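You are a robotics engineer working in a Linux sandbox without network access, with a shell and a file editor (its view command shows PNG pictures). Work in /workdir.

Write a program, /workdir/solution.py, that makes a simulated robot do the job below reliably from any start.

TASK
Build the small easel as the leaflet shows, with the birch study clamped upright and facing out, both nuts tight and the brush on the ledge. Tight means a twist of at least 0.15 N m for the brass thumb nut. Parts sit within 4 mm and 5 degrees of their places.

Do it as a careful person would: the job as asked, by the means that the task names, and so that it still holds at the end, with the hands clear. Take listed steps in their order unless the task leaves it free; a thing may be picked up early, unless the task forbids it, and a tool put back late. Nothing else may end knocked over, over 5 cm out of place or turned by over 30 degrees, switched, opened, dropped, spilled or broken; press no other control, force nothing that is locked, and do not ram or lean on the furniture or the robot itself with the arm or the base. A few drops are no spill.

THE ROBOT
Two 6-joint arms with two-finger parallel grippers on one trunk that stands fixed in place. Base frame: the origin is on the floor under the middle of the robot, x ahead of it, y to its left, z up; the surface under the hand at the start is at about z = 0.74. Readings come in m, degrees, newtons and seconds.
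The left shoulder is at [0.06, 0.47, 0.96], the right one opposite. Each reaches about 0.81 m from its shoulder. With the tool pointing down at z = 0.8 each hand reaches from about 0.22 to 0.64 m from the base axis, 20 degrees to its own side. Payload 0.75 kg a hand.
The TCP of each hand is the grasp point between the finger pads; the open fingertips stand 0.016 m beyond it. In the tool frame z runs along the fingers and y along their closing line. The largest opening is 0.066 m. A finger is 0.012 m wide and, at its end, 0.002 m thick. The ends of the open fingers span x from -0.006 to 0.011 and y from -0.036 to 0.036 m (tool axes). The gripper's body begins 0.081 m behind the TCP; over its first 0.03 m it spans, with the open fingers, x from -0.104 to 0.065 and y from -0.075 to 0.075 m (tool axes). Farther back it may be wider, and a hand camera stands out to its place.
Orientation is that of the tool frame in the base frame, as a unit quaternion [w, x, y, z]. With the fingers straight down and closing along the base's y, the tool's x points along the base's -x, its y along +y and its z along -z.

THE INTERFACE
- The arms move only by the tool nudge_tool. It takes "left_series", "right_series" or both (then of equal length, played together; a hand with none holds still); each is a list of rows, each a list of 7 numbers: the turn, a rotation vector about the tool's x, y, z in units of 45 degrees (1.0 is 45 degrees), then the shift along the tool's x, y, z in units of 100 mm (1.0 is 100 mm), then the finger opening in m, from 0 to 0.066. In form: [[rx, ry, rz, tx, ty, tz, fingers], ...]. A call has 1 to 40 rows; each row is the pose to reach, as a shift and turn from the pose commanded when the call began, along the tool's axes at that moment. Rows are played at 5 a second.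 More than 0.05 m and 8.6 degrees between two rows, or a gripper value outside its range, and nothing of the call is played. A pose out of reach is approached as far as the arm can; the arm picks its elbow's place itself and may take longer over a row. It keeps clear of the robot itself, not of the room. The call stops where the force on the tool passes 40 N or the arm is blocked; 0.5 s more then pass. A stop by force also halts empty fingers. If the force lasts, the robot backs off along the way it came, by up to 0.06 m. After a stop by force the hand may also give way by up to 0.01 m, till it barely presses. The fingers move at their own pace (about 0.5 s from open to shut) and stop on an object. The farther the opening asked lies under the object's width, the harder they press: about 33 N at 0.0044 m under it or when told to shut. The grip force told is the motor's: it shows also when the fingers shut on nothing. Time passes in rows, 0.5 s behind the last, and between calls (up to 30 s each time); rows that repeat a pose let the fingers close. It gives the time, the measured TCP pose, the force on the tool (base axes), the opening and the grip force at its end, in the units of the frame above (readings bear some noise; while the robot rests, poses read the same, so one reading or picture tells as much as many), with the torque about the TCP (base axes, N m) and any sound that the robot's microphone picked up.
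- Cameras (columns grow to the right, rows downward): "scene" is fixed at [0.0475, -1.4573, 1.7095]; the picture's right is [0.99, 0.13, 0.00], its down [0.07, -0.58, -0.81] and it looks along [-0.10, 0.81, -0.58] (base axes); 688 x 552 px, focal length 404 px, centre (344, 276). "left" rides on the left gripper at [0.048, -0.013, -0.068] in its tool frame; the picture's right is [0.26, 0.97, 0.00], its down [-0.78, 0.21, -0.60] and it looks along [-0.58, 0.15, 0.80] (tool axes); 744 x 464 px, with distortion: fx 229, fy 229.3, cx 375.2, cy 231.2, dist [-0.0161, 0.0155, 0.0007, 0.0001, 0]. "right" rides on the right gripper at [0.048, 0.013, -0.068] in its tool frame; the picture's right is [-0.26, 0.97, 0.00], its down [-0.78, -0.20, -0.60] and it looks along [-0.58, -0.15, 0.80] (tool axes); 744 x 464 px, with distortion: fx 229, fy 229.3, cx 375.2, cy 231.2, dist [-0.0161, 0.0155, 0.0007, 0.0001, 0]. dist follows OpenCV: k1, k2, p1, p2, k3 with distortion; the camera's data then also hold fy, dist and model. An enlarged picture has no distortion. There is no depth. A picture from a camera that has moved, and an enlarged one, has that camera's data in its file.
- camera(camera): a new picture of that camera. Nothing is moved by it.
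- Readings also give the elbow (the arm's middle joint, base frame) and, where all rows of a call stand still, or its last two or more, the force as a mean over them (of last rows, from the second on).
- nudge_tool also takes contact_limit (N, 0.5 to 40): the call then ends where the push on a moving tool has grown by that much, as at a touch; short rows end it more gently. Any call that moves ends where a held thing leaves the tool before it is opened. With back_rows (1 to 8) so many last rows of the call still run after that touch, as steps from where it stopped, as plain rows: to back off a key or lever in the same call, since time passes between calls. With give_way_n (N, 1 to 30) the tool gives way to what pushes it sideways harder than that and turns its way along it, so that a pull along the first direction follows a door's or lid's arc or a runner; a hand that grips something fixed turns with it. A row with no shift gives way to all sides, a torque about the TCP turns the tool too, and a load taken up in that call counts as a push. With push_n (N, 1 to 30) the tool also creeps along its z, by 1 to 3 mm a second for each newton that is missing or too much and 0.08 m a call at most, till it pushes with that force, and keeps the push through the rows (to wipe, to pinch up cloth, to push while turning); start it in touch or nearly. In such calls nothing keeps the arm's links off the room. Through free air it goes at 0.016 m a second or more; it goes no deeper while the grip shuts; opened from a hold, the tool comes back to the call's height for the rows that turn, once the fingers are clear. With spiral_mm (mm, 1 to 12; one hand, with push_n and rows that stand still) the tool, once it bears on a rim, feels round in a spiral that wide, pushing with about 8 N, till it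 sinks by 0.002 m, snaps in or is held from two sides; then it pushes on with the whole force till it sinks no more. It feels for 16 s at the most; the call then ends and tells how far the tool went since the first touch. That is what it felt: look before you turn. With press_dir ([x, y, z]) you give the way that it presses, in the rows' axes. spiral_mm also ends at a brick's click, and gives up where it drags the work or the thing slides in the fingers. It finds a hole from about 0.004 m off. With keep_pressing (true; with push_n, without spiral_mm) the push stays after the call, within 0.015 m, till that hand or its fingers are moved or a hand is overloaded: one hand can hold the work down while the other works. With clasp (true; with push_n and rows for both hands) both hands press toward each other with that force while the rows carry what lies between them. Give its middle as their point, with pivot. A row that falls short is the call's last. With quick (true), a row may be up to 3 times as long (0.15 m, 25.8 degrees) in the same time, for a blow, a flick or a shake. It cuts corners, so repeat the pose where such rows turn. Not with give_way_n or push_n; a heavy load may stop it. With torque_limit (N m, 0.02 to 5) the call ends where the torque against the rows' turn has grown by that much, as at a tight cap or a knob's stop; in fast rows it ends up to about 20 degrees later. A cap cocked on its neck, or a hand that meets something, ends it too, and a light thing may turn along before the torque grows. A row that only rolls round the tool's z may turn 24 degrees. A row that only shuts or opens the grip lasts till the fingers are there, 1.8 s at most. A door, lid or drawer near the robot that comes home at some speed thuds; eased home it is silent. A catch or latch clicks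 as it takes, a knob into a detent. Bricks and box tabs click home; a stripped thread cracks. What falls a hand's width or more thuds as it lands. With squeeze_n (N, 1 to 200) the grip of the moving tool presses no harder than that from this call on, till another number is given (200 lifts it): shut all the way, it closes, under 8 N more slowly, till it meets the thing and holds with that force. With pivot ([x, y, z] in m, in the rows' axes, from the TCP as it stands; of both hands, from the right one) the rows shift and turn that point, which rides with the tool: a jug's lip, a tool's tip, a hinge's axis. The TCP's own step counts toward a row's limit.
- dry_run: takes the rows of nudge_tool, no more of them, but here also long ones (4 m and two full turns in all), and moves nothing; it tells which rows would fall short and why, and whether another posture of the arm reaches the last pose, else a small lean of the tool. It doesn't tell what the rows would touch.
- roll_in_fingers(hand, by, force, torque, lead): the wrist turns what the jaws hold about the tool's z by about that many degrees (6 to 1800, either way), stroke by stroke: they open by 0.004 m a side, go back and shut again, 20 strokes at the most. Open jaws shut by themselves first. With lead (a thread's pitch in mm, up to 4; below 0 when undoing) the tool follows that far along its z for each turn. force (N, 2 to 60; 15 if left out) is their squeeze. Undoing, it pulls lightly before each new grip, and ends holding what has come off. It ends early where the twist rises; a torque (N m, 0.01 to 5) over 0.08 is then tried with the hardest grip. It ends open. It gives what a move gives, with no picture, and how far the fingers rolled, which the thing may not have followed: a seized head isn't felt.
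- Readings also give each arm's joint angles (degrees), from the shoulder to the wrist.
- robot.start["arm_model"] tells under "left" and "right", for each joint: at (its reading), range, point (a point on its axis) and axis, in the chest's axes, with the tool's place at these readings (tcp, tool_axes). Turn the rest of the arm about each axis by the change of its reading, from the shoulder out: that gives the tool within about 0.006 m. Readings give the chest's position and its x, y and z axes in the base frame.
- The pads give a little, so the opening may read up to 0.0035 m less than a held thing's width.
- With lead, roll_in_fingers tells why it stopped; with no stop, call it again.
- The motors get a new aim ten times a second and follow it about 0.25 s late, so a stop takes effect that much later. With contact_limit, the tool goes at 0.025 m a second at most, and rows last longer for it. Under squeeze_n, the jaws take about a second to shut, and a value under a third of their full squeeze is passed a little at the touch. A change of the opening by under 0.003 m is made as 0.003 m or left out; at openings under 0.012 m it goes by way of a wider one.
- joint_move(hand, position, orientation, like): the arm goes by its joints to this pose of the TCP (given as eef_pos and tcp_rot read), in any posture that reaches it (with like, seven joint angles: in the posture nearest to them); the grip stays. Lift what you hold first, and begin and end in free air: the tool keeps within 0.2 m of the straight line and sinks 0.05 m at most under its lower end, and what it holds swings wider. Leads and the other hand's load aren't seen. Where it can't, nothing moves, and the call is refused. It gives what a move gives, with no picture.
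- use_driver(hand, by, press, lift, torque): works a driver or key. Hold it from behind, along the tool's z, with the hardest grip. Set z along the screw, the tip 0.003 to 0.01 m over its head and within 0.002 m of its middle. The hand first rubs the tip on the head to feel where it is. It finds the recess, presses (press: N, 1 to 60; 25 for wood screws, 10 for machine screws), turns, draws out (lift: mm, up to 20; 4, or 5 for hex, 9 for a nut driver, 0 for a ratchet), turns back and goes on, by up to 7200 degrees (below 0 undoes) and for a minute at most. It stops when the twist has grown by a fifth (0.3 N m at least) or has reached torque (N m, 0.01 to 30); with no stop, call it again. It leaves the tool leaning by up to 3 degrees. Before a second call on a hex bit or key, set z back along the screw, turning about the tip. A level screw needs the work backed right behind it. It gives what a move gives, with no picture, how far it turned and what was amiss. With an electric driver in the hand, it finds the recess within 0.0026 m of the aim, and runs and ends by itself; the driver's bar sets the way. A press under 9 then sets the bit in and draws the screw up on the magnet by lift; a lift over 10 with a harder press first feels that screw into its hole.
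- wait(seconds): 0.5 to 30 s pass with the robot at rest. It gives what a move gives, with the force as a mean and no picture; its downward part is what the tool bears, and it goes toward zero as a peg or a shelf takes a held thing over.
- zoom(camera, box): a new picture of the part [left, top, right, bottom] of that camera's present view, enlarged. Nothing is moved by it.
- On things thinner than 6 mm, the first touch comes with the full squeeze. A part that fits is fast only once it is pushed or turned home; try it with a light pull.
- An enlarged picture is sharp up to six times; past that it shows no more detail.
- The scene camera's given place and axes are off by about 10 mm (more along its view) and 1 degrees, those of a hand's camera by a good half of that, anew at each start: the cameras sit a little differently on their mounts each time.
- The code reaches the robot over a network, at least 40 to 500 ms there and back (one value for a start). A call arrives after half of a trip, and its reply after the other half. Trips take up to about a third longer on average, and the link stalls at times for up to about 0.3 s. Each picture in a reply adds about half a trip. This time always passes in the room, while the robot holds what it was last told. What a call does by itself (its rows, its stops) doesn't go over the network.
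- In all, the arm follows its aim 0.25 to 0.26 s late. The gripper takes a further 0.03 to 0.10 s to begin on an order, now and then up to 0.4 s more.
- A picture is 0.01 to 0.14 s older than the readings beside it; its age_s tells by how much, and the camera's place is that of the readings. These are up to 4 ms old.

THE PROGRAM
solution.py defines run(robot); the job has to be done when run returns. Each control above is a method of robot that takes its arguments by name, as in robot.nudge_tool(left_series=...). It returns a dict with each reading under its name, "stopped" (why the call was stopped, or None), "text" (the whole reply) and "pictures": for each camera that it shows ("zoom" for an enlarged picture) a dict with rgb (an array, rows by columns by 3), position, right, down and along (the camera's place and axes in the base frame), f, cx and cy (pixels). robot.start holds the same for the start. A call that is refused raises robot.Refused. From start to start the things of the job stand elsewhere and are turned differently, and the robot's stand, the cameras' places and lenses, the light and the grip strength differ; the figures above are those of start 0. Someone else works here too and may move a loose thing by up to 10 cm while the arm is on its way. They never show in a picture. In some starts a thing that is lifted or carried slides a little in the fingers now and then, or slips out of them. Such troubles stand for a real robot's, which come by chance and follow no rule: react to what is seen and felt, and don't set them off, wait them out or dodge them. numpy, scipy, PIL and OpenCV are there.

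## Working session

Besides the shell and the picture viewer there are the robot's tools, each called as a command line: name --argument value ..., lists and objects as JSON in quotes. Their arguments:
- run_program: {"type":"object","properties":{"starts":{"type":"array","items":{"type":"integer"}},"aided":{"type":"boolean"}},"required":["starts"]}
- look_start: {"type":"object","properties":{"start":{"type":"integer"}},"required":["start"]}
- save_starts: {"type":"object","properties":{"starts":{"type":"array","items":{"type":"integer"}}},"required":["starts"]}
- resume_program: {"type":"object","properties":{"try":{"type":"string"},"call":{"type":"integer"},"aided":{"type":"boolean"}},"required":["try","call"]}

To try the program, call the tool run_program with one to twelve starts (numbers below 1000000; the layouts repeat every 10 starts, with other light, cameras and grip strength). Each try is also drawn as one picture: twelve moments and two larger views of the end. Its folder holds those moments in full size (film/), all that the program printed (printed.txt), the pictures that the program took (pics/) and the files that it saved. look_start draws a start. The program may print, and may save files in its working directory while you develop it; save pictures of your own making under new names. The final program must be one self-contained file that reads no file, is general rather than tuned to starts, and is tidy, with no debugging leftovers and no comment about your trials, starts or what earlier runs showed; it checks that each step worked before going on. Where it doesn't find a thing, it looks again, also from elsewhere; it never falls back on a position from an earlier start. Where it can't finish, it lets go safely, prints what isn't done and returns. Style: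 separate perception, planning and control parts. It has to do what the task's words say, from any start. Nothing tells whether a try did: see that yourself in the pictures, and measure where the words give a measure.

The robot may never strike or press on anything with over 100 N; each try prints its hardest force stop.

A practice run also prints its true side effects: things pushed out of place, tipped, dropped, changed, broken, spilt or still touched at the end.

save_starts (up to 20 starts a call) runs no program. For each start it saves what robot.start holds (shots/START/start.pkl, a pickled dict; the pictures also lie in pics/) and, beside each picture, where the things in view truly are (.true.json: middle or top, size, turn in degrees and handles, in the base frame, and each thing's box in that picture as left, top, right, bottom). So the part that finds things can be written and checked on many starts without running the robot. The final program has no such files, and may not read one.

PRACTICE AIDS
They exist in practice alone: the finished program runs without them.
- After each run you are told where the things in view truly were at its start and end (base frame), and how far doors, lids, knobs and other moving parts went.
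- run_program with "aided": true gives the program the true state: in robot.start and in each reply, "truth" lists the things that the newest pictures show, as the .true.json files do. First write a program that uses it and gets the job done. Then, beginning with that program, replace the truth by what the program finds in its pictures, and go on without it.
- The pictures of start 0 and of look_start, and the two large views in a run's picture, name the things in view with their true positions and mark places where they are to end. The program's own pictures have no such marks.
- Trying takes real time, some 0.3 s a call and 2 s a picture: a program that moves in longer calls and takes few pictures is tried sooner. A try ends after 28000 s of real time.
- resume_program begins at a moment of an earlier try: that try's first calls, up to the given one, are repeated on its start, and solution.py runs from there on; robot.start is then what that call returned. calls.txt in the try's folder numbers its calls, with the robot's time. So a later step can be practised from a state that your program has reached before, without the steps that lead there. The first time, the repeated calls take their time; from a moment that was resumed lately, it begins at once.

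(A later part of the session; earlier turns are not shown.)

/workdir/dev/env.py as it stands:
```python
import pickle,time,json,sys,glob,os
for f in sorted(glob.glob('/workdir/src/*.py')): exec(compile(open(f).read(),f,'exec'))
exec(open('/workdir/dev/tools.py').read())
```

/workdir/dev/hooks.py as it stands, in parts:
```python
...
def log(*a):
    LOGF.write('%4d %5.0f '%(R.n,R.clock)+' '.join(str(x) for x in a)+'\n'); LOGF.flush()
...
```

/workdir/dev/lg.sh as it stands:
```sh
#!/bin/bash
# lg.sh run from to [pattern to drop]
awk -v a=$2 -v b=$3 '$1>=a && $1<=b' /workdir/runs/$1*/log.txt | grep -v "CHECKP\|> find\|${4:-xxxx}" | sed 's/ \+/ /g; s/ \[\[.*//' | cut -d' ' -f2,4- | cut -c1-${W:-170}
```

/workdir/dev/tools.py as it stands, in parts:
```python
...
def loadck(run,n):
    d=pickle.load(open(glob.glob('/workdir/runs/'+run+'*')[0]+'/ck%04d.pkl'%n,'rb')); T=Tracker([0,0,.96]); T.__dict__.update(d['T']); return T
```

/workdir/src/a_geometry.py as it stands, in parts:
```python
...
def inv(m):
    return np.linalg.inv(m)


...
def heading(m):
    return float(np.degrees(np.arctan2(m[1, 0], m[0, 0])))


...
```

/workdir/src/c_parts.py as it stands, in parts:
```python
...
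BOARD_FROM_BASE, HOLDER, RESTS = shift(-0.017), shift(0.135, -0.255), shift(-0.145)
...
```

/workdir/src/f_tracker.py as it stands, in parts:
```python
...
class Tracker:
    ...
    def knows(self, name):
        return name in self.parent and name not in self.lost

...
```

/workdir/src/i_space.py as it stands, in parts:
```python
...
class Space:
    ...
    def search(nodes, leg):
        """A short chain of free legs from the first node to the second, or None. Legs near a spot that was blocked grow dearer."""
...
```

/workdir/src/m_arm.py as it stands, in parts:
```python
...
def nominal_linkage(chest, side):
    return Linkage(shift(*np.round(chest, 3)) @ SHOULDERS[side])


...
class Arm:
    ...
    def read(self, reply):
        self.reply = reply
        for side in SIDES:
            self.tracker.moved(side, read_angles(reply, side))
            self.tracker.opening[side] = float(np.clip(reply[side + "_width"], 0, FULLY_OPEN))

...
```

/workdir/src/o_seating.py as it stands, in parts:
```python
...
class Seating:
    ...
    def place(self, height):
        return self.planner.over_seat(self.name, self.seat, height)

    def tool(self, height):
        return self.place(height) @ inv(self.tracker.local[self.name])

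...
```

```bash
cd /workdir; n=$(grep TROUBLE runs/039_start106/log.txt | head -1 | awk '{print $1}'); echo $n; W=170 dev/lg.sh 039_start106 $((n-32)) $((n+6)) | head -60
```

```text
99
67 see 67 right base 0.90/688 upright 1 0.63/75
67 * upright 1 offs [-1. 0.4 50.1] turn [ 0.3 0.3 -0.3] doubt 0.92 pinch [ -0.6 -0.1 105.7] z [57.3 0.2 0.1]
67 > line_up 0.0350
68 move left 15mm err [-0.4 0.7 -1.7] 0.3deg F [0.4 0.6 2.3] w 16.8
69 move left 2mm err [-0.5 0. 0.6] 0.2deg F [ 0. -1.2 -2.4] w 16.8
70 see 70 left upright 1 0.95/111
71 see 71 right base 0.81/635 upright 1 0.59/103
71 * upright 1 offs [-0.1 0.7 35.7] turn [ 0.3 -0.3 0. ] doubt 0.79 pinch [ -0.5 -0.1 105.5] z [57.3 0.1 -0.2]
71 > lower 0.0220
72 move left 14mm contact err [-0.3 0.1 0.8] 0.4deg F [ 1.3 -0.2 1.5] w 16.8
73 see 73 left upright 1 0.95/111
74 see 74 right base 0.81/655 upright 1 0.56/112
74 * upright 1 offs [ 0. 0.5 22.7] turn [ 0.2 -0.4 0.2] doubt 0.89 pinch [ -0.2 -0. 105.5] z [57.3 -0.2 -0.3]
74 > lower -0.0030
75 move left 26mm contact err [ 0. -0.4 3.8] 0.5deg F [-0.7 1.3 3.3] w 16.8
76 see 76 left upright 1 0.94/111
77 see 77 right base 0.81/623 upright 1 0.57/98
77 * upright 1 offs [ 0.4 -0.1 0.7] turn [ 0.1 -0.6 0.4] doubt 0.95 pinch [ -0.4 -0. 105.6] z [57.3 -0.3 -0.5]
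77 > let_go left
79 grip left 29.8 -> 30.0 0.1
80 move left 50mm contact err [ 0.3 -0.3 2.5] 0.1deg F [ 3.2 -5. -3.1] w 30.0
81 see 81 left base 0.99/34 upright 1 0.64/193
82 see 82 right base 0.87/674 upright 1 0.61/109
82 = upright 1 [-0.6 -1.1 -2.8] [-0.2 1.1 0.7]
82 STEP 4
82 PLAN upright 2 [left,pinch[ 0. 0. 105.] z[1. 0. 0.] y[-0. -1. 0.],hand over 0.7] [ -64. 52. 54. 81. 63. -138.]
82 > reach_for left upright 2 pinch[ 0. 0. 105.] z[1. 0. 0.] y[-0. -1. 0.]
84 move left 108mm err [-0.5 -0.8 -0.6] 0.3deg F [-2.9 1.6 -1.1] w 30.0
85 grip left 31.0 -> 30.0 0.0
86 see 86 left base 0.96/323 upright 2 0.87/199
87 move left 44mm err [-0.3 0.1 -0.6] 0.4deg F [-1.5 0.2 0.7] w 30.0
88 see 88 left base 0.86/303 upright 2 0.97/191
89 move left 30mm err [0.6 0. 0.6] 0.3deg F [ 0.9 -1.3 2.7] w 30.0
90 see 90 left base 0.83/202 upright 2 0.98/231
91 move left 20mm err [-1.9 -0.1 -1.1] 0.5deg F [-1.5 1.1 1. ] w 30.0
92 move left 2mm err [-0. -0.8 2. ] 0.3deg F [ 5.4 -4.3 -1.6] w 30.0
93 move left 2mm err [0.4 0.9 0.1] 0.2deg F [-4.2 3.1 0.4] w 30.0
94 grip left 0.0 -> 16.8 33.0
95 move left 55mm err [ 0.1 1. -0.6] 0.1deg F [ 0.2 -0.3 -2.7] w 16.8
96 see 96 left base 0.90/321 upright 2 0.99/115
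96 PLAN upright 2 [left,pinch[ -0.1 0.1 105. ] z[1. 0. 0.] y[ 0. -1. 0.],hand over 0.6] [ -28. 38. 72. -117. 77. 107.]
96 > hand_over left upright 2 hand over 0.6
97 ! nudge_tool heard: thud, thud | stopped in row 14 (left hand): the held thing left the tool; the commanded pose is now the measured one
97 > resume
99 move left 319mm STOPPED err [ -63.8 27.4 -207.4] 77.5deg F [-0.3 0.5 0.2] w 0.0
99 TROUBLE the left arm was stopped on its way
100 > let_go left
102 grip left 8.0 -> 7.9 0.0
103 move left 50mm contact err [-0.1 -0.5 0.6] 0.3deg F [ 1.1 -1. -2.1] w 7.9
104 see 104 left base 0.86/256
105 grip left 66.0 -> 66.0 0.0
```

```bash
cd /workdir; a=$(grep "STEP 15" runs/039_start107/log.txt | awk '{print $1}'); W=150 dev/lg.sh 039_start107 $a 1100 "move\|see \|  = \|grip\| ! \|park\|watch" | cut -c1-120 | head -70
```

```text
893 * nut height 1.86 [ 2.5 -0.3 55.2]
893 STEP 15
893 PLAN drag base 21 [right,pinch[-72. 107. 13.] z[ 0.5 0. -0.9] y[0. 1. 0.],21] [451.9 -78.1 750.9]
893 > reach_for right base pinch[-72. 107. 13.] z[ 0.5 0. -0.9] y[0. 1. 0.]
906 * drag base [ 421.1 -271.2 751.1] yaw 3.0 wrist -3.3 friction 7.3 study [-35.2 7.1 59.5] [0. 1.5 0. ]
909 * drag base [ 427.1 -240.8 751.2] yaw 3.1 wrist -1.6 friction 7.4 study [-35.3 7.1 59.6] [0.1 1.7 0.1]
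912 * drag base [ 428.7 -219.2 751.4] yaw 4.2 wrist -0.5 friction 8.7 study [-35.2 7. 59.7] [0.2 1.7 0.1]
915 * drag base [ 425.7 -187.2 751.4] yaw 5.2 wrist 0.4 friction 7.8 study [-35.3 6.9 59.6] [0.2 1.7 0.1]
918 * drag base [ 424.5 -166.6 751.5] yaw 5.0 wrist 0.1 friction 8.0 study [-35.3 6.9 59.5] [0.3 1.7 0.1]
921 * drag base [ 432.7 -144.3 751.5] yaw 3.5 wrist -0.5 friction 8.1 study [-35.2 6.8 59.6] [0.2 1.6 0.1]
924 * drag base [ 446.3 -110.1 751.5] yaw 3.9 wrist 0.6 friction 7.6 study [-35. 6.9 59.5] [0.2 1.6 0.1]
927 * drag base [452.1 -82.1 751.4] yaw 3.9 wrist 1.4 friction 8.0 study [-34.9 6.8 59.4] [0. 1.6 0.1]
930 * drag base [450.7 -80.8 751.6] yaw 4.7 wrist 2.4 friction 8.2 study [-35.1 7. 59.4] [0.1 1.7 0.2]
933 * drag base [450.6 -80.4 751.6] yaw 4.8 wrist 2.7 friction 8.4 study [-35. 7. 59.3] [0.1 1.7 0.2]
936 * drag base [450.6 -80.3 751.6] yaw 4.8 wrist 3.0 friction 8.6 study [-35. 7. 59.3] [0.1 1.7 0.2]
939 * drag base [443.1 -65.6 751.6] yaw 7.5 wrist 4.9 friction 6.3 study [-34.6 6.9 59.3] [0.3 1.6 0. ]
942 * drag base [442.5 -62.7 751.1] yaw 8.5 wrist 4.2 friction 9.4 study [-35. 6.8 59.5] [ 0.2 1.6 -0.1]
945 * drag base [458.6 -74.3 751.1] yaw 7.9 wrist 1.2 friction 8.9 study [-35. 6.8 59.6] [ 0.2 1.6 -0.1]
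945 > let_go right
950 * drag base [458.7 -74.2 751.2] yaw 7.8 wrist 1.2 friction 8.9 study [-35.1 7. 59.9] [0.3 1.7 0.1]
950 PLAN drag base 1 [right,pinch[ -72. -107. 13.] z[ 0.6 0. -0.8] y[0. 1. 0.],1] [451.9 -78. 751. ]
950 > reach_for right base pinch[ -72. -107. 13.] z[ 0.6 0. -0.8] y[0. 1. 0.]
961 * drag base [450.7 -77.9 751.1] yaw 5.6 wrist -1.9 friction 5.5 study [-34.8 7. 59.7] [0.3 1.4 0.1]
961 > let_go right
966 * drag base [450.7 -77.8 751. ] yaw 5.6 wrist -1.9 friction 5.5 study [-34.9 7.1 59.4] [ 0.2 1.4 -0.2]
966 STEP 16
966 > visit study
968 PLAN drag study 3 [left,pinch[ 0. 83.5 50. ] z[ 0. -1. 0.] y[1. 0. 0.],3] [413.5 -81.3 809.7]
968 > reach_for left study pinch[ 0. 83.5 50. ] z[ 0. -1. 0.] y[1. 0. 0.]
980 * drag study [-36.4 1.1 59.7] yaw 0.5 wrist 0.1 friction 2.3 study [-36.4 1.1 59.7] [0.1 2.2 0.5]
983 * drag study [-36.8 -0. 59.7] yaw 0.2 wrist -0.1 friction 2.4 study [-36.8 -0. 59.7] [0.1 1.9 0.2]
983 > let_go left
988 * drag study [-36.7 0. 59.8] yaw 0.2 wrist -0.1 friction 2.4 study [-36.7 0. 59.8] [0. 1.7 0.2]
988 > visit study
990 STEP 17
990 PLAN brush [right,pinch[ 0. 0. -1.5] z[ 0. -0. -1.] y[-1. -0. 0.],seat 0.3] [ 57. 34. 92. -35. 41. -14.]
990 > reach_for right brush pinch[ 0. 0. -1.5] z[ 0. -0. -1.] y[-1. -0. 0.]
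1681 brush [right,pinch[ 0. 0.2 -2.1] z[ 0. 0. -1.] y[-1. -0. -0.],seat 0.4] [ 57. 34. 93. -35. 40. -14.]
1692 brush offs [-2.6 -0.3 48.2 -1.4 -0.3 46.9] turn [0.7 0.4 0. ] doubt 0.46 pinch [ 0. 0.1 -1.6] z [ 0.1 0.3 -57.3]
1692 line_up 0.0290
1695 brush offs [ 0.6 0.3 30.3 0.4 0.3 29.6] turn [ 0.2 0. -0.2] doubt 0.32 pinch [-0. 0.2 -1.7] z [ 0.1 0.3 -57.3]
1695 lower 0.0130
1697 brush offs [-0. -1. 11.1 -0.7 -1. 11.8] turn [-0.4 0.1 -0. ] doubt 1.12 pinch [-0. 0.1 -1.7] z [ 0.1 0.5 -57.3]
1697 let_go right
1702 18
1715 base room [450.9 -77.6 774.2] 5.5
1715 board room [436.9 -86. 759.5] -1.2
1715 ledge base [414.8 -81.3 806.9] 5.6
1715 upright 1 base [436.7 -7.6 877.9] 8.5
1715 upright 2 base [ 450.5 -147.9 877.5] 6.3
1715 clamp base [456.2 -73.2 933.8] 5.5
1715 brush base [400.4 -83.8 818.7] 5.5
1715 mast base [446.6 -76.3 886.9] 7.8
1715 nut 1 base [460.7 -5.8 988.1] 52.4
1715 nut 2 base [ 474.6 -145.1 988. ] -158.5
1715 study base [427.5 -80.1 871.7] 5.7
1715 rail base [465.3 -76.3 971.9] -174.4
```

```bash
cd /workdir; ls runs/039_start107/film; cat src/oa_dragging.py
```

```text
00_0s.png
01_67s.png
02_110s.png
03_179s.png
04_285s.png
05_399s.png
06_613s.png
07_803s.png
08_990s.png
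09_1224s.png
10_1443s.png
11_1715s.png
# ============================================================================
# CONTROL 4: dragging a part that stays on what bears it
# ============================================================================

# pulls: the usual and the hardest pull in newtons. stage: the longest way between two looks.
# turns: how far the hand may turn about the room's axes to steer the part. follows: the share of that turn which the part takes.
Drag = collections.namedtuple("Drag", "pulls stage turns follows")
DRAGS = {"base": Drag((6.5, 14), 0.035, np.array([0, 0, 20]), 0.7), "study": Drag((1.5, 3.5), 0.009, np.array([0, 3, 4]), 0.3)}
WEDGE = 12


class Dragging:
    """Pulls a pinched part along in short stages. It learns how hard the part drags, since the soft arm gives way to that."""

    def __init__(self, handling, side, name):
        self.handling, self.tracker, self.side, self.name = handling, handling.tracker, side, name
        self.arm, self.drag, self.bearer = handling.arms[side], DRAGS[name], handling.tracker.parent[name]
        self.first, self.start, self.friction = self.arm.tool(), self.tracker.place(name), self.drag.pulls[0]

    def pinch(self):
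        return apply(self.arm.tool(), PINCH)

    def wrist(self):
        return turn_of(self.arm.tool() @ inv(self.first))

    def steered(self, wanted):
        """The hand's turn that turns the part on. A hand that is further than WEDGE ahead of the part would twist off it."""
        taken = turn_of(self.tracker.place(self.name) @ inv(self.start))
        wrist = np.clip(self.wrist() + np.clip(wanted, -6, 6), taken - WEDGE, taken + WEDGE)
        return np.clip(wrist, -self.drag.turns, self.drag.turns)

    def pull(self, step, wrist):
        """Shifts the pinch by a level step, and brings the hand to a turn."""
        tracker, arm, before, turned = self.tracker, self.arm, self.pinch(), self.wrist()
        goal, direction = np.r_[(before + step)[:2], apply(self.first, PINCH)[2]], unit(step)
        if not arm.line(pose(turn(wrist) @ self.first, goal) @ shift(*-PINCH), 1.5 * CREEP, free=False, force=self.friction * direction):
            raise Trouble(f"the {self.name} is stuck")
        short, angles = (goal - self.pinch()) @ direction, tracker.angles(self.side)
        give = np.radians(arm.give(angles, direction)) @ (arm.tool()[:3, :3] @ ARM.jacobian(angles)[:3]).T
        self.friction = np.clip(self.friction + 0.6 * short / (give @ direction), 0, self.drag.pulls[1])
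        went = shift(*((self.pinch() - before) * [1, 1, 0]))
        went = went @ shift(*before) @ turn(self.drag.follows * (self.wrist() - turned) * (self.drag.turns > 0)) @ shift(*-before)
        tracker.local[self.name] = inv(tracker.place(self.bearer)) @ went @ tracker.place(self.name)
        carry = adjoint(inv(tracker.place(self.name)) @ shift(*self.pinch()))
        tracker.loosen(self.name, carry @ spread((1, 1, 0.4), (0.3, 0.3, 0.7 + 50 * np.linalg.norm(step))) @ carry.T)

    def inspect(self):
        eyes, names, seen = self.handling.eyes, ["base", "study"], set()
        for side in (OTHER[self.side], self.side):
            seen |= eyes.look(side, names, np.vstack([eyes.whole(name, 0.02) for name in names]), set(names) - seen)
        if self.name not in seen:
            raise Trouble(f"the {self.name} is out of sight")

    def towards(self, goal):
        """One stage towards a pose of the part. If the part stays where it is, the next pull is harder; after the hardest, it is drawn back."""
        tracker, (usual, hardest) = self.tracker, self.drag.pulls
        before, friction, move = tracker.local[self.name], self.friction, tracker.place(self.bearer) @ goal @ inv(tracker.place(self.name))
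        step, wrist = (apply(move, self.pinch()) - self.pinch()) * [1, 1, 0], self.steered(turn_of(move))
        length = min(np.linalg.norm(step), self.drag.stage)
        self.pull(length * unit(step), wrist)
        self.inspect()
        went = apart(before, tracker.local[self.name])[0]
        if went < 0.3 * length:
            self.friction = min(max(self.friction, friction + (hardest - usual) / 6), hardest)
            if friction == hardest and went < 0.15 * length and length > 0.5 * self.drag.stage:
                self.friction = usual
                self.pull(-0.008 * unit(step), wrist)
                raise Trouble(f"the {self.name} does not slide")

    def along(self, places, tolerance):
        """Drags the part through closely spaced poses, in the axes of what bears it, till it is within tolerance of the last."""
        for _ in range(len(places) // 3 + 7):
            ways = np.linalg.norm((places - self.tracker.local[self.name])[:, :2, 3], axis=1)
            if ways[-1] < tolerance:
                return
            self.towards(places[min(ways.argmin() + 3, len(places) - 1)])
```

View /workdir/runs/039_start107/film.png

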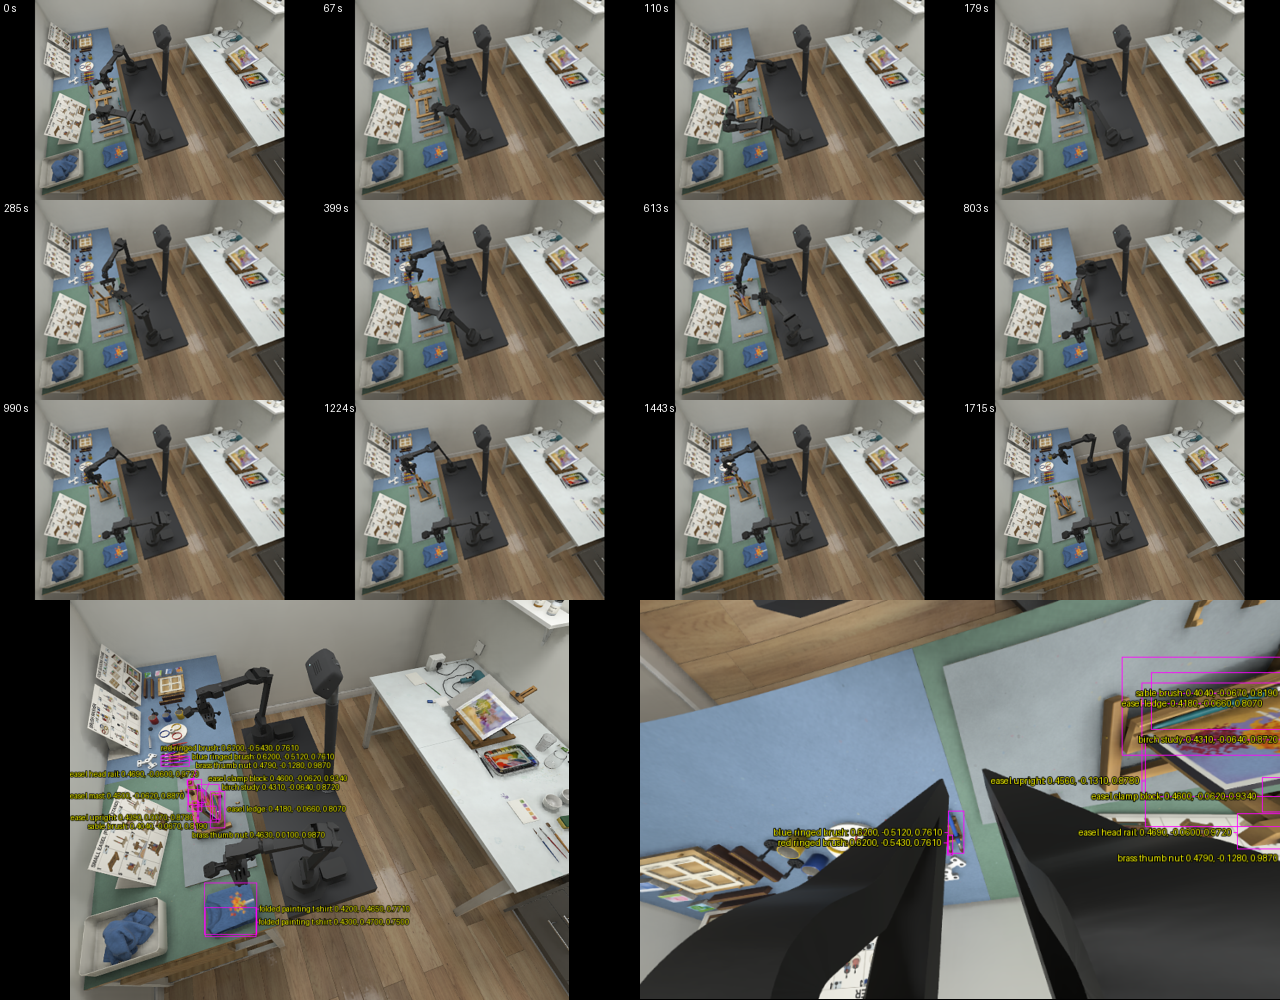

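```bash
cd /workdir; cat > dev/t63.py <<'EOF'
exec(open('/workdir/dev/env.py').read())
np.set_printoptions(precision=1,suppress=True,linewidth=200)
for run in sys.argv[1:]:
    L=[l.split() for l in open(f'runs/{run}/log.txt')]
    out=[]
    for st in ('1','8','9','15','16'):
        n=[int(l[0]) for l in L if l[2:4]==['STEP',st]]
        if not n: continue
        T=loadck(run,n[0]); rel=lambda k:(inv(T.place('board')@inv(BOARD_FROM_BASE))@T.place(k))
        out.append('%s: base %s %.1f'%(st,rel('base')[:2,3]*1e3,heading(rel('base')))+(' home %s %.1f'%(rel('home')[:2,3]*1e3,heading(rel('home'))) if T.knows('home') and st=='16' else ''))
    print(run[-3:],' | '.join(out))
EOF
python dev/t63.py $(cd runs; ls -d 039_start1*)
```

```text
100 1: base [ 0. -0.] -0.0 | 8: base [0.1 0.2] 0.0 | 9: base [0.1 0.2] 0.0 | 15: base [ -54.2 -220.8] 3.9 | 16: base [-2.2 -1.2] -1.4 home [0.2 0.5] 0.0
101 1: base [ 0.2 -0. ] -0.0 | 8: base [-0. -0.] -0.1 | 9: base [-0. -0.] -0.1 | 15: base [ -43.9 -193.1] 0.4 | 16: base [-2.9  1. ] -0.3 home [-0.1  0.1] -0.0
102 1: base [-0.1 -0.1] -0.0 | 8: base [0.3 0. ] -0.0 | 9: base [0.3 0. ] -0.0 | 15: base [ -80.3 -232.5] -2.6 | 16: base [-0.5 -1.6] -0.2 home [0.4 0.1] 0.0
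103 1: base [0.4 0. ] -0.0 | 8: base [ 0.4 -0.2] 0.0 | 9: base [ 0.4 -0.2] 0.0 | 15: base [ -96.3 -238. ] -2.5 | 16: base [-0.4 -1.3] -0.4 home [ 0.2 -0.1] 0.0
104 1: base [ 0. -0.] -0.0 | 8: base [0.4 0.1] -0.0 | 9: base [0.4 0.1] -0.0 | 15: base [ -92.2 -237. ] -1.9 | 16: base [-3.3 -3. ] -1.3 home [0.1 0.2] 0.0
105 1: base [0.3 0. ] -0.0 | 8: base [ 0.3 -0.4] -0.0 | 9: base [ 0.3 -0.4] -0.0 | 15: base [ -33.1 -148.7] -2.1 | 16: base [-1.1 -7.4] -1.9 home [ 0.2 -0.4] -0.0
106 1: base [-0.3 -0.1] -0.0
107 1: base [ 0.5 -0.2] -0.0 | 8: base [-1.8  8.2] 7.0 | 9: base [-1.8  8.2] 7.0 | 15: base [ -33.9 -209.5] 9.3 | 16: base [-3.4  8.6] 6.8 home [-2.1  8.3] 7.0
108 1: base [0.5 0.1] -0.0 | 8: base [0.9 0.1] -0.0 | 9: base [0.9 0.1] -0.0 | 15: base [ -92.4 -236.8] -2.6 | 16: base [-4.3 -3.7] -1.8 home [0.6 0.2] -0.0
109 1: base [ 0.5 -0.8] -0.0 | 8: base [ 0.4 -0.7] -0.1 | 9: base [ 0.4 -0.7] -0.1 | 15: base [ -45.1 -202.4] 0.5 | 16: base [-0.8 -2.5] -1.0 home [ 0.4 -0.7] -0.1
115 1: base [ 0.7 -0. ] 0.0 | 8: base [ 0.3 -0.4] -0.0 | 9: base [ 0.3 -0.4] -0.0 | 15: base [ -33.7 -149. ] -1.3 | 16: base [ 1.7 -2.5] -0.4 home [0.4 0.1] 0.0
116 1: base [0.7 0.1] 0.0 | 8: base [ 0.4 -0.2] -0.0 | 9: base [ 0.4 -0.2] -0.0 | 15: base [-113.6 -251. ] -0.9 | 16: base [-1.5 -1. ] -0.8 home [ 0.3 -0.3] -0.0
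```

```bash
cd /workdir; for d in runs/03[0-9]_start*; do grep -n "held thing left" $d/log.txt | while IFS=: read ln rest; do n=$(echo $rest | awk '{print $1}'); p=$(head -$ln $d/log.txt | grep "PLAN" | tail -1 | sed 's/ \+/ /g' | sed 's/pinch.*\],/ /; s/\] \[.*//' | cut -d' ' -f5-); m=$(tail -n +$ln $d/log.txt | grep -m1 STOPPED | sed 's/ \+/ /g' | cut -d' ' -f5,6); echo "${d##*/} $n $p | $m | $(echo $rest | grep -o 'heard: [a-z, ]*') $(echo $rest | grep -o 'row [0-9]*') | $(grep -c 'Not done' $d/printed.txt)"; done; done; ls -d runs/03[0-9]_start* | wc -l; sed -n 1,60p src/i_space.py
```

```text
030_start31 67 nut 2 [left, lay 0.6 | left 156mm |  row 10 | 1
030_start35 264 mast [left, hand over 0.6 | left 311mm | heard: thud  row 4 | 1
030_start35 712 nut 2 [right, seat 0.3 | right 55mm |  row 7 | 1
031_start41 42 nut 1 [left, lay 2.1 | left 55mm |  row 6 | 1
031_start41 698 nut 2 [left, lay 0.5 | left 55mm |  row 6 | 1
031_start41 743 nut 2 [right, seat 0.2 | right 55mm |  row 7 | 1
032_start50 405 rail [left, hand over 0.7 | left 241mm |  row 7 | 0
032_start50 425 rail [left, hand over 0.8 | left 55mm |  row 7 | 0
032_start51 186 ledge [right, hand over 2.3 | right 55mm |  row 7 | 0
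032_start57 148 ledge [right, hand over 2.2 | right 55mm |  row 7 | 0
033_start61 88 nut 2 [left, lay 0.8 | left 45mm |  row 22 | 0
033_start61 222 ledge [right, hand over 2.0 | right 368mm |  row 5 | 0
033_start63 448 nut 1 [right, seat 0.7 | right 55mm |  row 5 | 0
033_start65 346 clamp [right, seat 0.3 | right 55mm |  row 5 | 0
033_start65 404 rail [left, hand over 0.7 | left 55mm |  row 7 | 0
033_start65 663 nut 2 [right, seat 0.1 | right 55mm |  row 7 | 0
033_start66 188 mast [left, seat 0.4 | left 55mm |  row 7 | 0
033_start66 482 nut 1 [left, lay 0.6 | left 55mm |  row 5 | 0
034_start70 685 nut 2 [left, lay 0.6 | left 55mm |  row 7 | 0
034_start73 924 drag base 28 [right, 25 | right 2mm |  row 2 | 0
034_start74 313 clamp [right, hand over 4.2 | right 55mm |  row 7 | 0
034_start74 523 nut 1 [right, seat 0.3 | right 55mm |  row 7 | 0
034_start77 388 rail [left, hand over 0.8 | left 55mm |  row 5 | 0
034_start77 411 rail [left, hand over 0.8 | left 348mm |  row 8 | 0
034_start77 685 nut 2 [right, seat 0.5 | right 55mm |  row 7 | 0
034_start78 710 nut 2 [left, lay 0.9 | left 55mm |  row 7 | 0
036_start85 330 clamp [right, seat 0.3 | right 55mm |  row 7 | 0
036_start85 678 nut 1 [right, seat 0.1 | right 2mm |  row 9 | 0
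036_start87 487 nut 1 [right, seat 0.2 | right 55mm |  row 7 | 0
036_start89 45 nut 2 [right, lay 0.3 | right 43mm |  row 5 | 0
036_start89 116 upright 2 [left, hand over 0.7 | left 55mm |  row 7 | 0
036_start96 217 mast [left, seat 0.2 | left 310mm |  row 6 | 1
039_start106 97 upright 2 [left, hand over 0.6 | left 319mm | heard: thud, thud  row 14 | 1
039_start115 453 nut 1 [right, seat 0.1 | right 317mm |  row 7 | 0
77
# ============================================================================
# PLANNING 1: keeping clear of things. A body is a shape with its pose.
# ============================================================================

PATH_GAP, WORK_GAP, FAR = 0.014, 0.0015, 0.045
LEVERS = np.array([0.6, 0.6, 0.45, 0.2, 0.25, 0.15]) * np.pi / 180
ROBOT_AND_TABLE = solid_boxes(
    ((-400, 200), span(620), (-260, -120)), ((-100, 50), span(80), (-120, 1100)), ((200, 1500), span(1500), (-320, -220)),
    *(((-40, 150), span(90, y), (-120, -75)) for y in (470, -470)))
BEYOND_BOARD = solid_boxes(
    ((230, 600), span(900), (-11, 110)), ((280, 600), span(900), (100, 300)),
    *((span(250), span(300, y), (-11, 55)) for y in (730, -730)))


def separation(frames, halves, other_frames, other_halves):
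    """For pairs of boxes a lower bound of their distance; below zero where they overlap."""
    back = np.swapaxes(frames[..., :3, :3], -1, -2)
    turned = back @ other_frames[..., :3, :3]
    offset = (back @ (other_frames[..., :3, 3:] - frames[..., :3, 3:]))
    size, mine, theirs = np.abs(turned), halves[..., :, None], other_halves[..., None, :]
    own_faces = np.abs(offset) - mine - (size * theirs).sum(axis=-1, keepdims=True)
    other_faces = np.abs((turned * offset).sum(axis=-2, keepdims=True)) - theirs - (size * mine).sum(axis=-2, keepdims=True)
    a, b = [1, 2, 0], [2, 0, 1]
    edges = np.abs(offset[..., b, :] * turned[..., a, :] - offset[..., a, :] * turned[..., b, :])
    edges -= mine[..., a, :] * size[..., b, :] + mine[..., b, :] * size[..., a, :]
    edges -= theirs[..., a] * size[..., b] + theirs[..., b] * size[..., a]
    edges = np.where(size < 0.999, edges / np.sqrt(np.maximum(1 - size ** 2, 1e-4)), -1)
    return np.maximum.reduce([part.max(axis=(-1, -2)) for part in (own_faces, other_faces, edges)])


class Obstacles:
    """The blocks of some bodies that stand still."""

    def __init__(self, bodies):
        self.frames = np.concatenate([place @ shape.frames for shape, place in bodies])
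        self.halves = np.concatenate([shape.halves for shape, _ in bodies])
        self.low, self.high = self.bounds(self.frames, self.halves)

    @staticmethod
    def bounds(frames, halves):
        extent = (np.abs(frames[..., :3, :3]) * halves[..., None, :]).sum(axis=-1)
        return frames[..., :3, 3] - extent, frames[..., :3, 3] + extent

    def gaps(self, frames, halves, far=FAR):
        """For each row of moving blocks, the least distance to an obstacle, up to far."""
        low, high = self.bounds(frames, halves)
        low, high, result = low - far, high + far, np.full(len(frames), far)
        row, fixed = np.nonzero(np.all((low.min(axis=1)[:, None] < self.high) & (high.max(axis=1)[:, None] > self.low), axis=-1))
        pair, block = np.nonzero(np.all((low[row] < self.high[fixed, None]) & (high[row] > self.low[fixed, None]), axis=-1))
        row, fixed = row[pair], fixed[pair]
        np.minimum.at(result, row, separation(frames[row, block], halves[block], self.frames[fixed], self.halves[fixed]))
        return result

    def gaps_of(self, shape, places, far=FAR):
        return self.gaps(places[:, None] @ shape.frames, shape.halves, far)

    def hand_gaps(self, side, tools, openings, far=FAR):
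        """The least distance of a hand for each of its poses."""
        hand, fingers = HANDS[side], finger_blocks(0)
        slid = np.tile(fingers.frames, (len(tools), 1, 1, 1))
```

```bash
cd /workdir; cat > dev/t64.py <<'EOF'
exec(open('/workdir/dev/env.py').read()); import re
np.set_printoptions(precision=3,suppress=True,linewidth=200)
BX={0:.507,1:.457,2:.507,3:.507,4:.507,5:.457,6:.557,7:.457,8:.507,9:.457}
rows=[]
for d in sorted(glob.glob('runs/03[0-9]_start*')):
    plan=None; lay=int(d[-1]); L=open(d+'/log.txt').read().split('\n')
    for i,l in enumerate(L):
        m=re.search(r'PLAN (.*?) \[(left|right),.*\],(seat|lay|hand over) \S+\] \[(.*)\]',l)
        if m: plan=(m.group(1),m.group(2),m.group(3),np.array(m.group(4).split(),float))
        if '> hand_over' in l:
            g=nominal_linkage([0,0,.96],plan[1]).tool(plan[3]); rows.append((g[0,3]-(BX[lay]-.192),g[1,3],g[2,3]))
        if 'held thing left' in l and plan:
            s=next(x for x in L[i:] if 'STOPPED' in x); m=re.search(r'(\d+)mm.*err \[(.*?)\]',s)
            if int(m.group(1))>100:
                g=nominal_linkage([0,0,.96],plan[1]).tool(plan[3]); p=g[:3,3]+np.array(m.group(2).split(),float)/1e3
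                print(d[5:],plan[:3],'goal',g[:3,3],'drop',p,'board front %.3f'%(BX[lay]-.192))
r=np.array(rows); print(len(r),'hand-overs: x beyond front, y, z percentiles\n',np.percentile(r,[5,25,50,75,95],axis=0))
EOF
python dev/t64.py; sed -n 95,164p src/i_space.py
```

```text
030_start31 ('nut 2', 'left', 'lay') goal [0.524 0.258 0.781] drop [0.603 0.155 0.772] board front 0.265
030_start35 ('mast', 'left', 'hand over') goal [0.402 0.062 1.125] drop [0.407 0.129 0.872] board front 0.265
032_start50 ('rail', 'left', 'hand over') goal [0.411 0.038 0.991] drop [0.43  0.151 0.877] board front 0.315
033_start61 ('ledge', 'right', 'hand over') goal [ 0.412 -0.093  1.146] drop [ 0.411 -0.265  0.871] board front 0.265
034_start77 ('rail', 'left', 'hand over') goal [0.392 0.052 1.108] drop [0.429 0.173 0.899] board front 0.265
036_start96 ('mast', 'left', 'seat') goal [ 0.536 -0.024  0.888] drop [0.555 0.178 0.85 ] board front 0.365
039_start106 ('upright 2', 'left', 'hand over') goal [0.496 0.042 1.125] drop [0.432 0.069 0.917] board front 0.365
039_start115 ('nut 1', 'right', 'seat') goal [ 0.437 -0.204  1.006] drop [ 0.357 -0.023  0.857] board front 0.265
260 hand-overs: x beyond front, y, z percentiles
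 [[ 0.013 -0.143  0.947]
 [ 0.074 -0.072  0.987]
 [ 0.112 -0.002  1.038]
 [ 0.16   0.052  1.082]
 [ 0.216  0.127  1.156]]
        """The cost of moving the tool along each line of poses: infinite where it cannot, or not with such a gap."""
        angles = self.linkage.solve(lines)
        cost = strain(angles).max(axis=1)
        cost[np.nan_to_num(np.abs(np.diff(angles, axis=1))).max(axis=(1, 2)) > 25] = np.inf
        cost[np.argsort(cost)[most:]] = np.inf
        least, openings = np.full(len(lines), 0.01), np.broadcast_to(openings, len(lines))
        for k in range(lines.shape[1]):
            alive = np.flatnonzero(np.isfinite(cost) & (least > gap))
            least[alive] = np.minimum(least[alive], self.gaps(angles[alive, k], openings[alive], 0.01))
        return np.where(least > gap, cost + 0.002 / np.maximum(least, WORK_GAP) + 800 * np.maximum(WORK_GAP - least, 0) - 0.2, np.inf)

    def route(self, start, goal, opening, rng):
        """Closely spaced postures from start to goal with their gaps, or None."""
        ends = np.array([start, goal])
        end_gaps = self.gaps(ends, opening)

        def needed(gap, angles):
            """Near a tight end less of a gap will do."""
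            return np.minimum((end_gaps - 0.0015 + 0.1 * np.maximum(np.abs(angles[:, None] - ends) @ LEVERS - 0.04, 0)).min(axis=1), gap)

        def leg(gap, a, b):
            path = np.linspace(a, b, 2 + int(np.abs(b - a) @ LEVERS / 0.014))
            gaps = self.gaps(path, opening)
            return path, gaps, gaps - needed(gap, path)

        legs = self.search(ends, functools.partial(leg, PATH_GAP))
        for width, gap in zip((0.6, 1, 1.5, 1, 2.2), PATH_GAP * np.array([1, 1, 1, 0.6, 0.6])):
            if legs:
                break
            nodes = start + (goal - start) * np.clip(rng.uniform(-0.4, 1.4, (170, 1)), 0, 1)
            nodes += rng.normal((0, -8, 0, 0, 0, 0), (10, 12, 14, 20, 18, 20), (170, 6)) * width * rng.uniform(0.2, 1, (170, 1))
            nodes = np.vstack([np.clip(nodes, LOWEST, HIGHEST), self.retreats(ends, rng)])
            legs = self.search(np.vstack([ends, nodes[self.gaps(nodes, opening) > 1.3 * needed(gap, nodes)]]), functools.partial(leg, gap))
        return legs and tuple(np.concatenate(part) for part in zip(*legs))[:2]

    def retreats(self, ends, rng, count=70):
        """Postures in which the tool has risen or drawn back from one of the ends, without turning."""
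        tools = self.linkage.tool(ends)[rng.integers(0, 2, count)]
        ways = np.where(rng.random((count, 1)) < 0.5, EZ, -tools[:, :3, 2]) + rng.normal(size=(count, 3)) * rng.choice((0, 0.5, 1.5), (count, 1))
        tools[:, :3, 3] += unit(ways) * rng.uniform(0.02, 0.14, (count, 1))
        angles = self.linkage.solve(tools)
        return angles[np.isfinite(angles).all(axis=1)]

    @staticmethod
    def search(nodes, leg):
        """A short chain of free legs from the first node to the second, or None. Legs near a spot that was blocked grow dearer."""
        points, tried = nodes * LEVERS, {}
        squares = ((points[:, None] - points) ** 2).sum(axis=-1) + 1e-9
        lengths = np.sqrt(squares) + 0.3 * squares + 0.02
        while len(tried) < 100:
            before, chain = dijkstra(lengths, indices=1, return_predecessors=True)[1], [0]
            while chain[-1] > 1 or len(chain) == 1:
                chain.append(before[chain[-1]])
            if chain[-1] < 0:
                break
            pairs = list(zip(chain, chain[1:]))
            for a, b in pairs:
                path, _, spare = tried[a, b] = tried.get((a, b)) or leg(nodes[a], nodes[b])
                if spare.min() < 0:
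                    near = ((points - path[spare.argmin()] * LEVERS) ** 2).sum(axis=1)
                    along = np.clip((squares + near[:, None] - near) / (2 * squares), 0, 1)
                    passing = (1 - along) * near[:, None] + along * near - along * (1 - along) * squares
                    lengths += (lengths > 0) * 0.15 * np.exp(-passing / 0.04 ** 2)
                    lengths[a, b] = lengths[b, a] = 0
                    break
            else:
                return [tried[pair] for pair in pairs]
        return None
```

View /workdir/runs/039_start106/film.png

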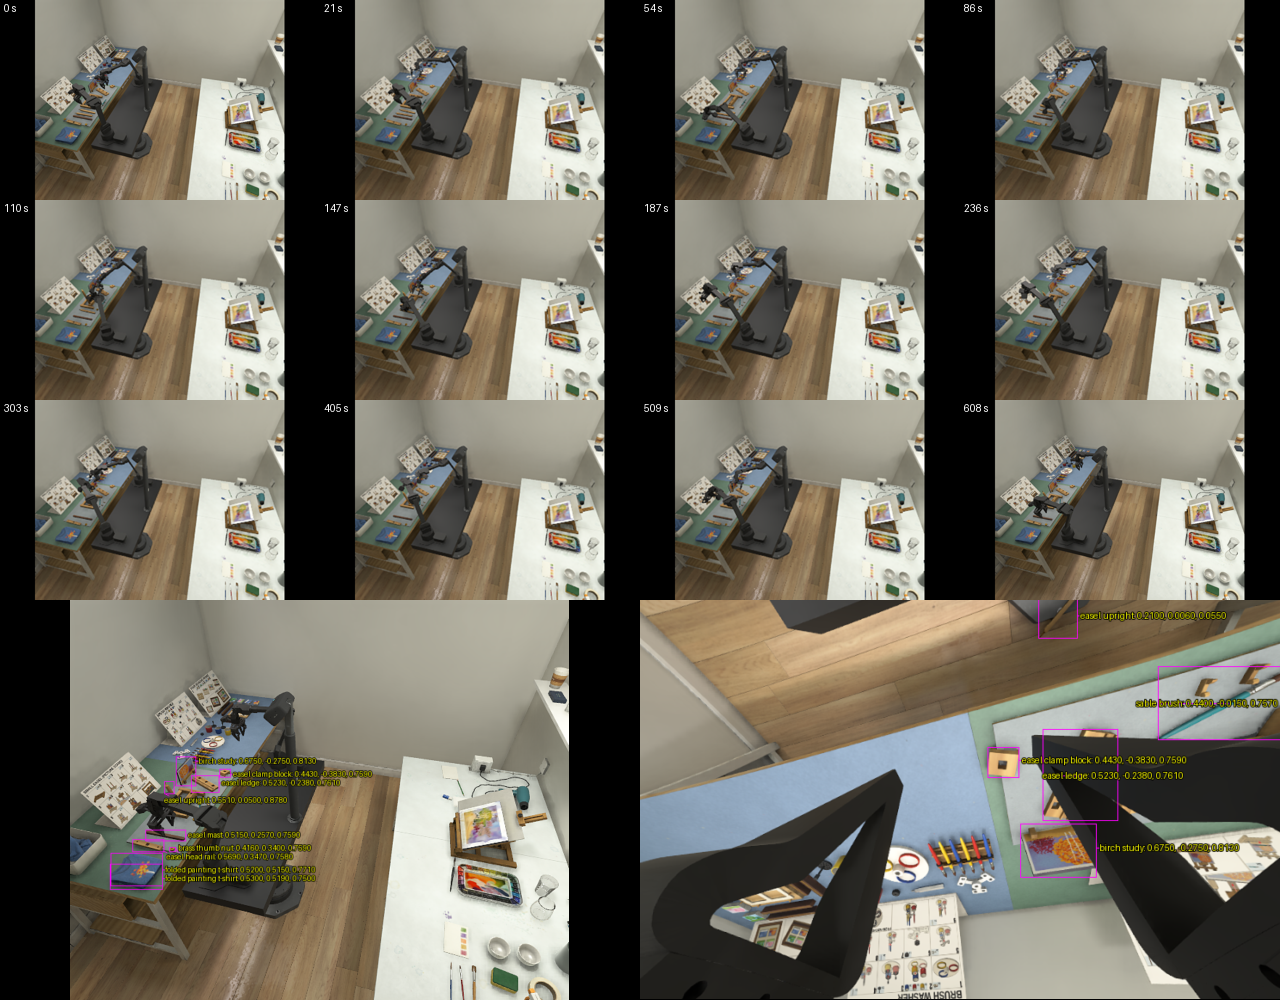

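```bash
cd /workdir; grep "TROUBLE\|STEP\|PLAN" runs/039_start102/log.txt | sed 's/ \+/ /g; s/\] \[[-0-9. ]*\]$//' | cut -c1-130 | head -70
```

```text
 0 0 STEP 0
 27 26 STEP 1
 27 26 STEP 2
 29 36 PLAN nut 2 None None
 31 39 TROUBLE there is no way to handle the nut 2
 32 39 PLAN nut 2 [left,pinch[ 0.1 0. 12.2] z[0.9 0.3 0.1] y[ 0.3 -0.9 0. ],lay 2.0
 45 67 PLAN nut 2 [left,pinch[-1.1 -0.5 13.1] z[0.9 0.3 0.1] y[ 0.3 -0.9 0. ],lay 0.5
 55 87 PLAN nut 2 [left,pinch[-0.7 -0.1 9.3] z[ 0.8 0.1 -0.6] y[-0.2 1. 0. ],lay 1.6
 65 108 PLAN nut 2 [left,pinch[-1.7 -0.6 9.9] z[ 0.8 0.1 -0.6] y[-0.2 1. -0. ],lay 1.9
 83 149 TROUBLE the nut 2 is not where it was
 91 161 PLAN nut 2 [left,pinch[0.8 1.3 8. ] z[ 0. 0. -1.] y[ 0.9 -0.5 0. ],lay 0.9
 98 182 TROUBLE the nut 2 does not show from the hand
 99 182 STEP 3
 99 182 PLAN upright 1 [left,pinch[ 0. 0. 145.] z[1. 0. 0.] y[-0. -1. 0.],seat 0.3
 109 205 PLAN upright 1 [left,pinch[ -0.4 0. 144.6] z[ 1. -0. 0.] y[-0. -1. -0.],seat 0.0
 128 231 STEP 4
 128 231 PLAN upright 2 [left,pinch[ 0. 0. 105.] z[1. 0. 0.] y[-0. -1. 0.],hand over 0.7
 140 253 TROUBLE the fingers did not close on the upright 2
 141 253 PLAN upright 2 [left,pinch[ 0. 0. 65.] z[1. 0. 0.] y[0. 1. 0.],hand over 1.0
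 148 273 TROUBLE the upright 2 is not where it was
 158 293 PLAN upright 2 [left,pinch[ 0. 0. 45.] z[0.9 0. 0.5] y[0. 1. 0.],hand over 1.5
 169 316 PLAN upright 2 [left,pinch[ 1. -0. 44.6] z[ 0.9 -0. 0.5] y[0. 1. 0.],hand over 0.5
 186 346 PLAN upright 2 [right,pinch[ 0.1 -0.5 123.7] z[ 0. -0.7 -0.7] y[1. 0. 0.],seat 0.0
 218 396 STEP 5
 218 396 PLAN ledge [right,pinch[-13.8 0. 7.5] z[ 0. -0. -1.] y[1. 0. 0.],hand over 2.3
 227 414 PLAN ledge [right,pinch[-14. -0.1 7.5] z[ 0. -0. -1.] y[1. 0. 0.],hand over 2.0
 245 450 PLAN ledge [left,pinch[-13.9 35.6 5. ] z[-0. -0.9 -0.4] y[ 1. 0. -0.],seat 0.9
 281 495 STEP 6
 281 495 PLAN mast [left,pinch[ 0. 0. 145.] z[1. 0. 0.] y[0. 1. 0.],seat 1.0
 286 507 TROUBLE the mast does not show from the hand
 287 507 PLAN mast [left,pinch[ 0. 0. 165.] z[1. 0. 0.] y[-0. -1. 0.],seat 1.5
 295 522 PLAN mast [left,pinch[ 0.9 0. 165. ] z[ 1. 0. -0.] y[ 0. -1. 0.],seat 0.9
 308 548 TROUBLE the left arm cannot reach that far
 311 551 PLAN mast [left,pinch[ 0.4 -0.1 215.9] z[ 0.9 -0. 0.5] y[-0. -1. -0.],hand over 0.7
 326 582 PLAN mast [right,pinch[ 0.2 -0.1 125. ] z[-1. 0. 0.] y[-0. -1. 0.],seat 0.0
 350 622 STEP 7
 350 622 PLAN study [right,pinch[ 0. -30. 70.] z[ 0. 0.5 -0.9] y[-1. -0. -0.],seat 1.9
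 365 660 PLAN study [right,pinch[ 0. -29.5 69.4] z[ 0. 0.5 -0.9] y[-1. 0. -0.],seat 1.0
 386 687 STEP 8
 386 687 STEP 9
 389 699 PLAN drag study 26 [right,pinch[ 0. -83.5 50. ] z[ 0. 1. -0.] y[-1. -0. -0.],26
 435 765 STEP 10
 435 765 PLAN clamp [right,pinch[0. 0. 9.] z[ 0.8 0. -0.6] y[0. 1. 0.],seat 0.5
 448 794 PLAN clamp [right,pinch[0.9 0.2 8.4] z[ 0.8 0. -0.6] y[-0. 1. 0.],seat 0.3
 472 825 STEP 11
 472 825 PLAN rail [left,pinch[ 0. -25. 7.5] z[ 0. -0. -1.] y[1. 0. 0.],hand over 0.8
 481 840 PLAN rail [left,pinch[ -0. -25.3 8. ] z[ 0. 0. -1.] y[ 1. -0. 0.],hand over 0.6
 498 870 PLAN rail [right,pinch[ 0.2 25.7 7.2] z[ 0. -1. -0.2] y[ 1. 0. -0.],seat 0.0
 537 926 STEP 12
 537 926 PLAN drag base 28 [right,pinch[ -84. -107. 13.] z[ 0.2 0. -1. ] y[ 0. -1. 0.],28
 583 984 STEP 13
 583 984 PLAN nut 1 [right,pinch[-0.6 -1. 7.8] z[ 0.1 0.1 -1. ] y[-0.9 0.5 0. ],seat 2.9
 595 1016 PLAN nut 1 [right,pinch[-0.2 -0.2 8.1] z[ 0.1 0.1 -1. ] y[-0.9 0.5 0. ],seat 2.6
 736 1368 STEP 14
 736 1368 PLAN nut 2 [left,pinch[-0.3 1.5 8. ] z[ 0. -0. -1.] y[1. 0.2 0. ],lay 1.2
 743 1390 TROUBLE the nut 2 does not show from the hand
 747 1399 PLAN nut 2 [left,pinch[-2.1 -1.2 8.8] z[-0.3 -0.2 -0.9] y[-0.5 0.9 0. ],lay 0.6
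 759 1430 PLAN nut 2 [left,pinch[-0.7 -0.3 10.9] z[-0.5 -0.3 -0.9] y[-0.5 0.9 0. ],lay 0.3
 771 1458 PLAN nut 2 [right,pinch[-0.3 1.5 8. ] z[ 0. -0. -1.] y[1. 0.2 0. ],seat 0.2
 779 1480 TROUBLE the nut 2 is not where it was
 787 1496 PLAN nut 2 [left,pinch[ 1.4 -0.3 11.2] z[ 0.5 -0.1 -0.9] y[-0.2 -1. 0. ],lay 1.2
 795 1532 TROUBLE the nut 2 is not where it was
 800 1537 PLAN nut 2 [right,pinch[0. 1.5 8. ] z[ 0. -0. -1.] y[1. 0. 0.],seat 0.2
 807 1565 TROUBLE the nut 2 does not show from the hand
 809 1565 PLAN nut 2 [right,pinch[ 1.5 -0.3 8. ] z[ 0. -0. -1.] y[-0.2 -1. 0. ],seat 0.4
 813 1577 TROUBLE the nut 2 does not show from the hand
 815 1577 PLAN nut 2 [right,pinch[ 0.8 -1.3 10.4] z[ 0. -0. -1.] y[-0.9 -0.5 0. ],seat 0.7
 821 1591 TROUBLE the nut 2 is not where it was
 826 1598 PLAN nut 2 [left,pinch[ 0. 2.8 11.9] z[0. 0.6 0.8] y[-1. 0. -0.],hand over 1.4
 836 1619 PLAN nut 2 [left,pinch[-0.4 2.1 10.6] z[0. 0.6 0.8] y[-1. 0. 0.],hand over 1.3
```

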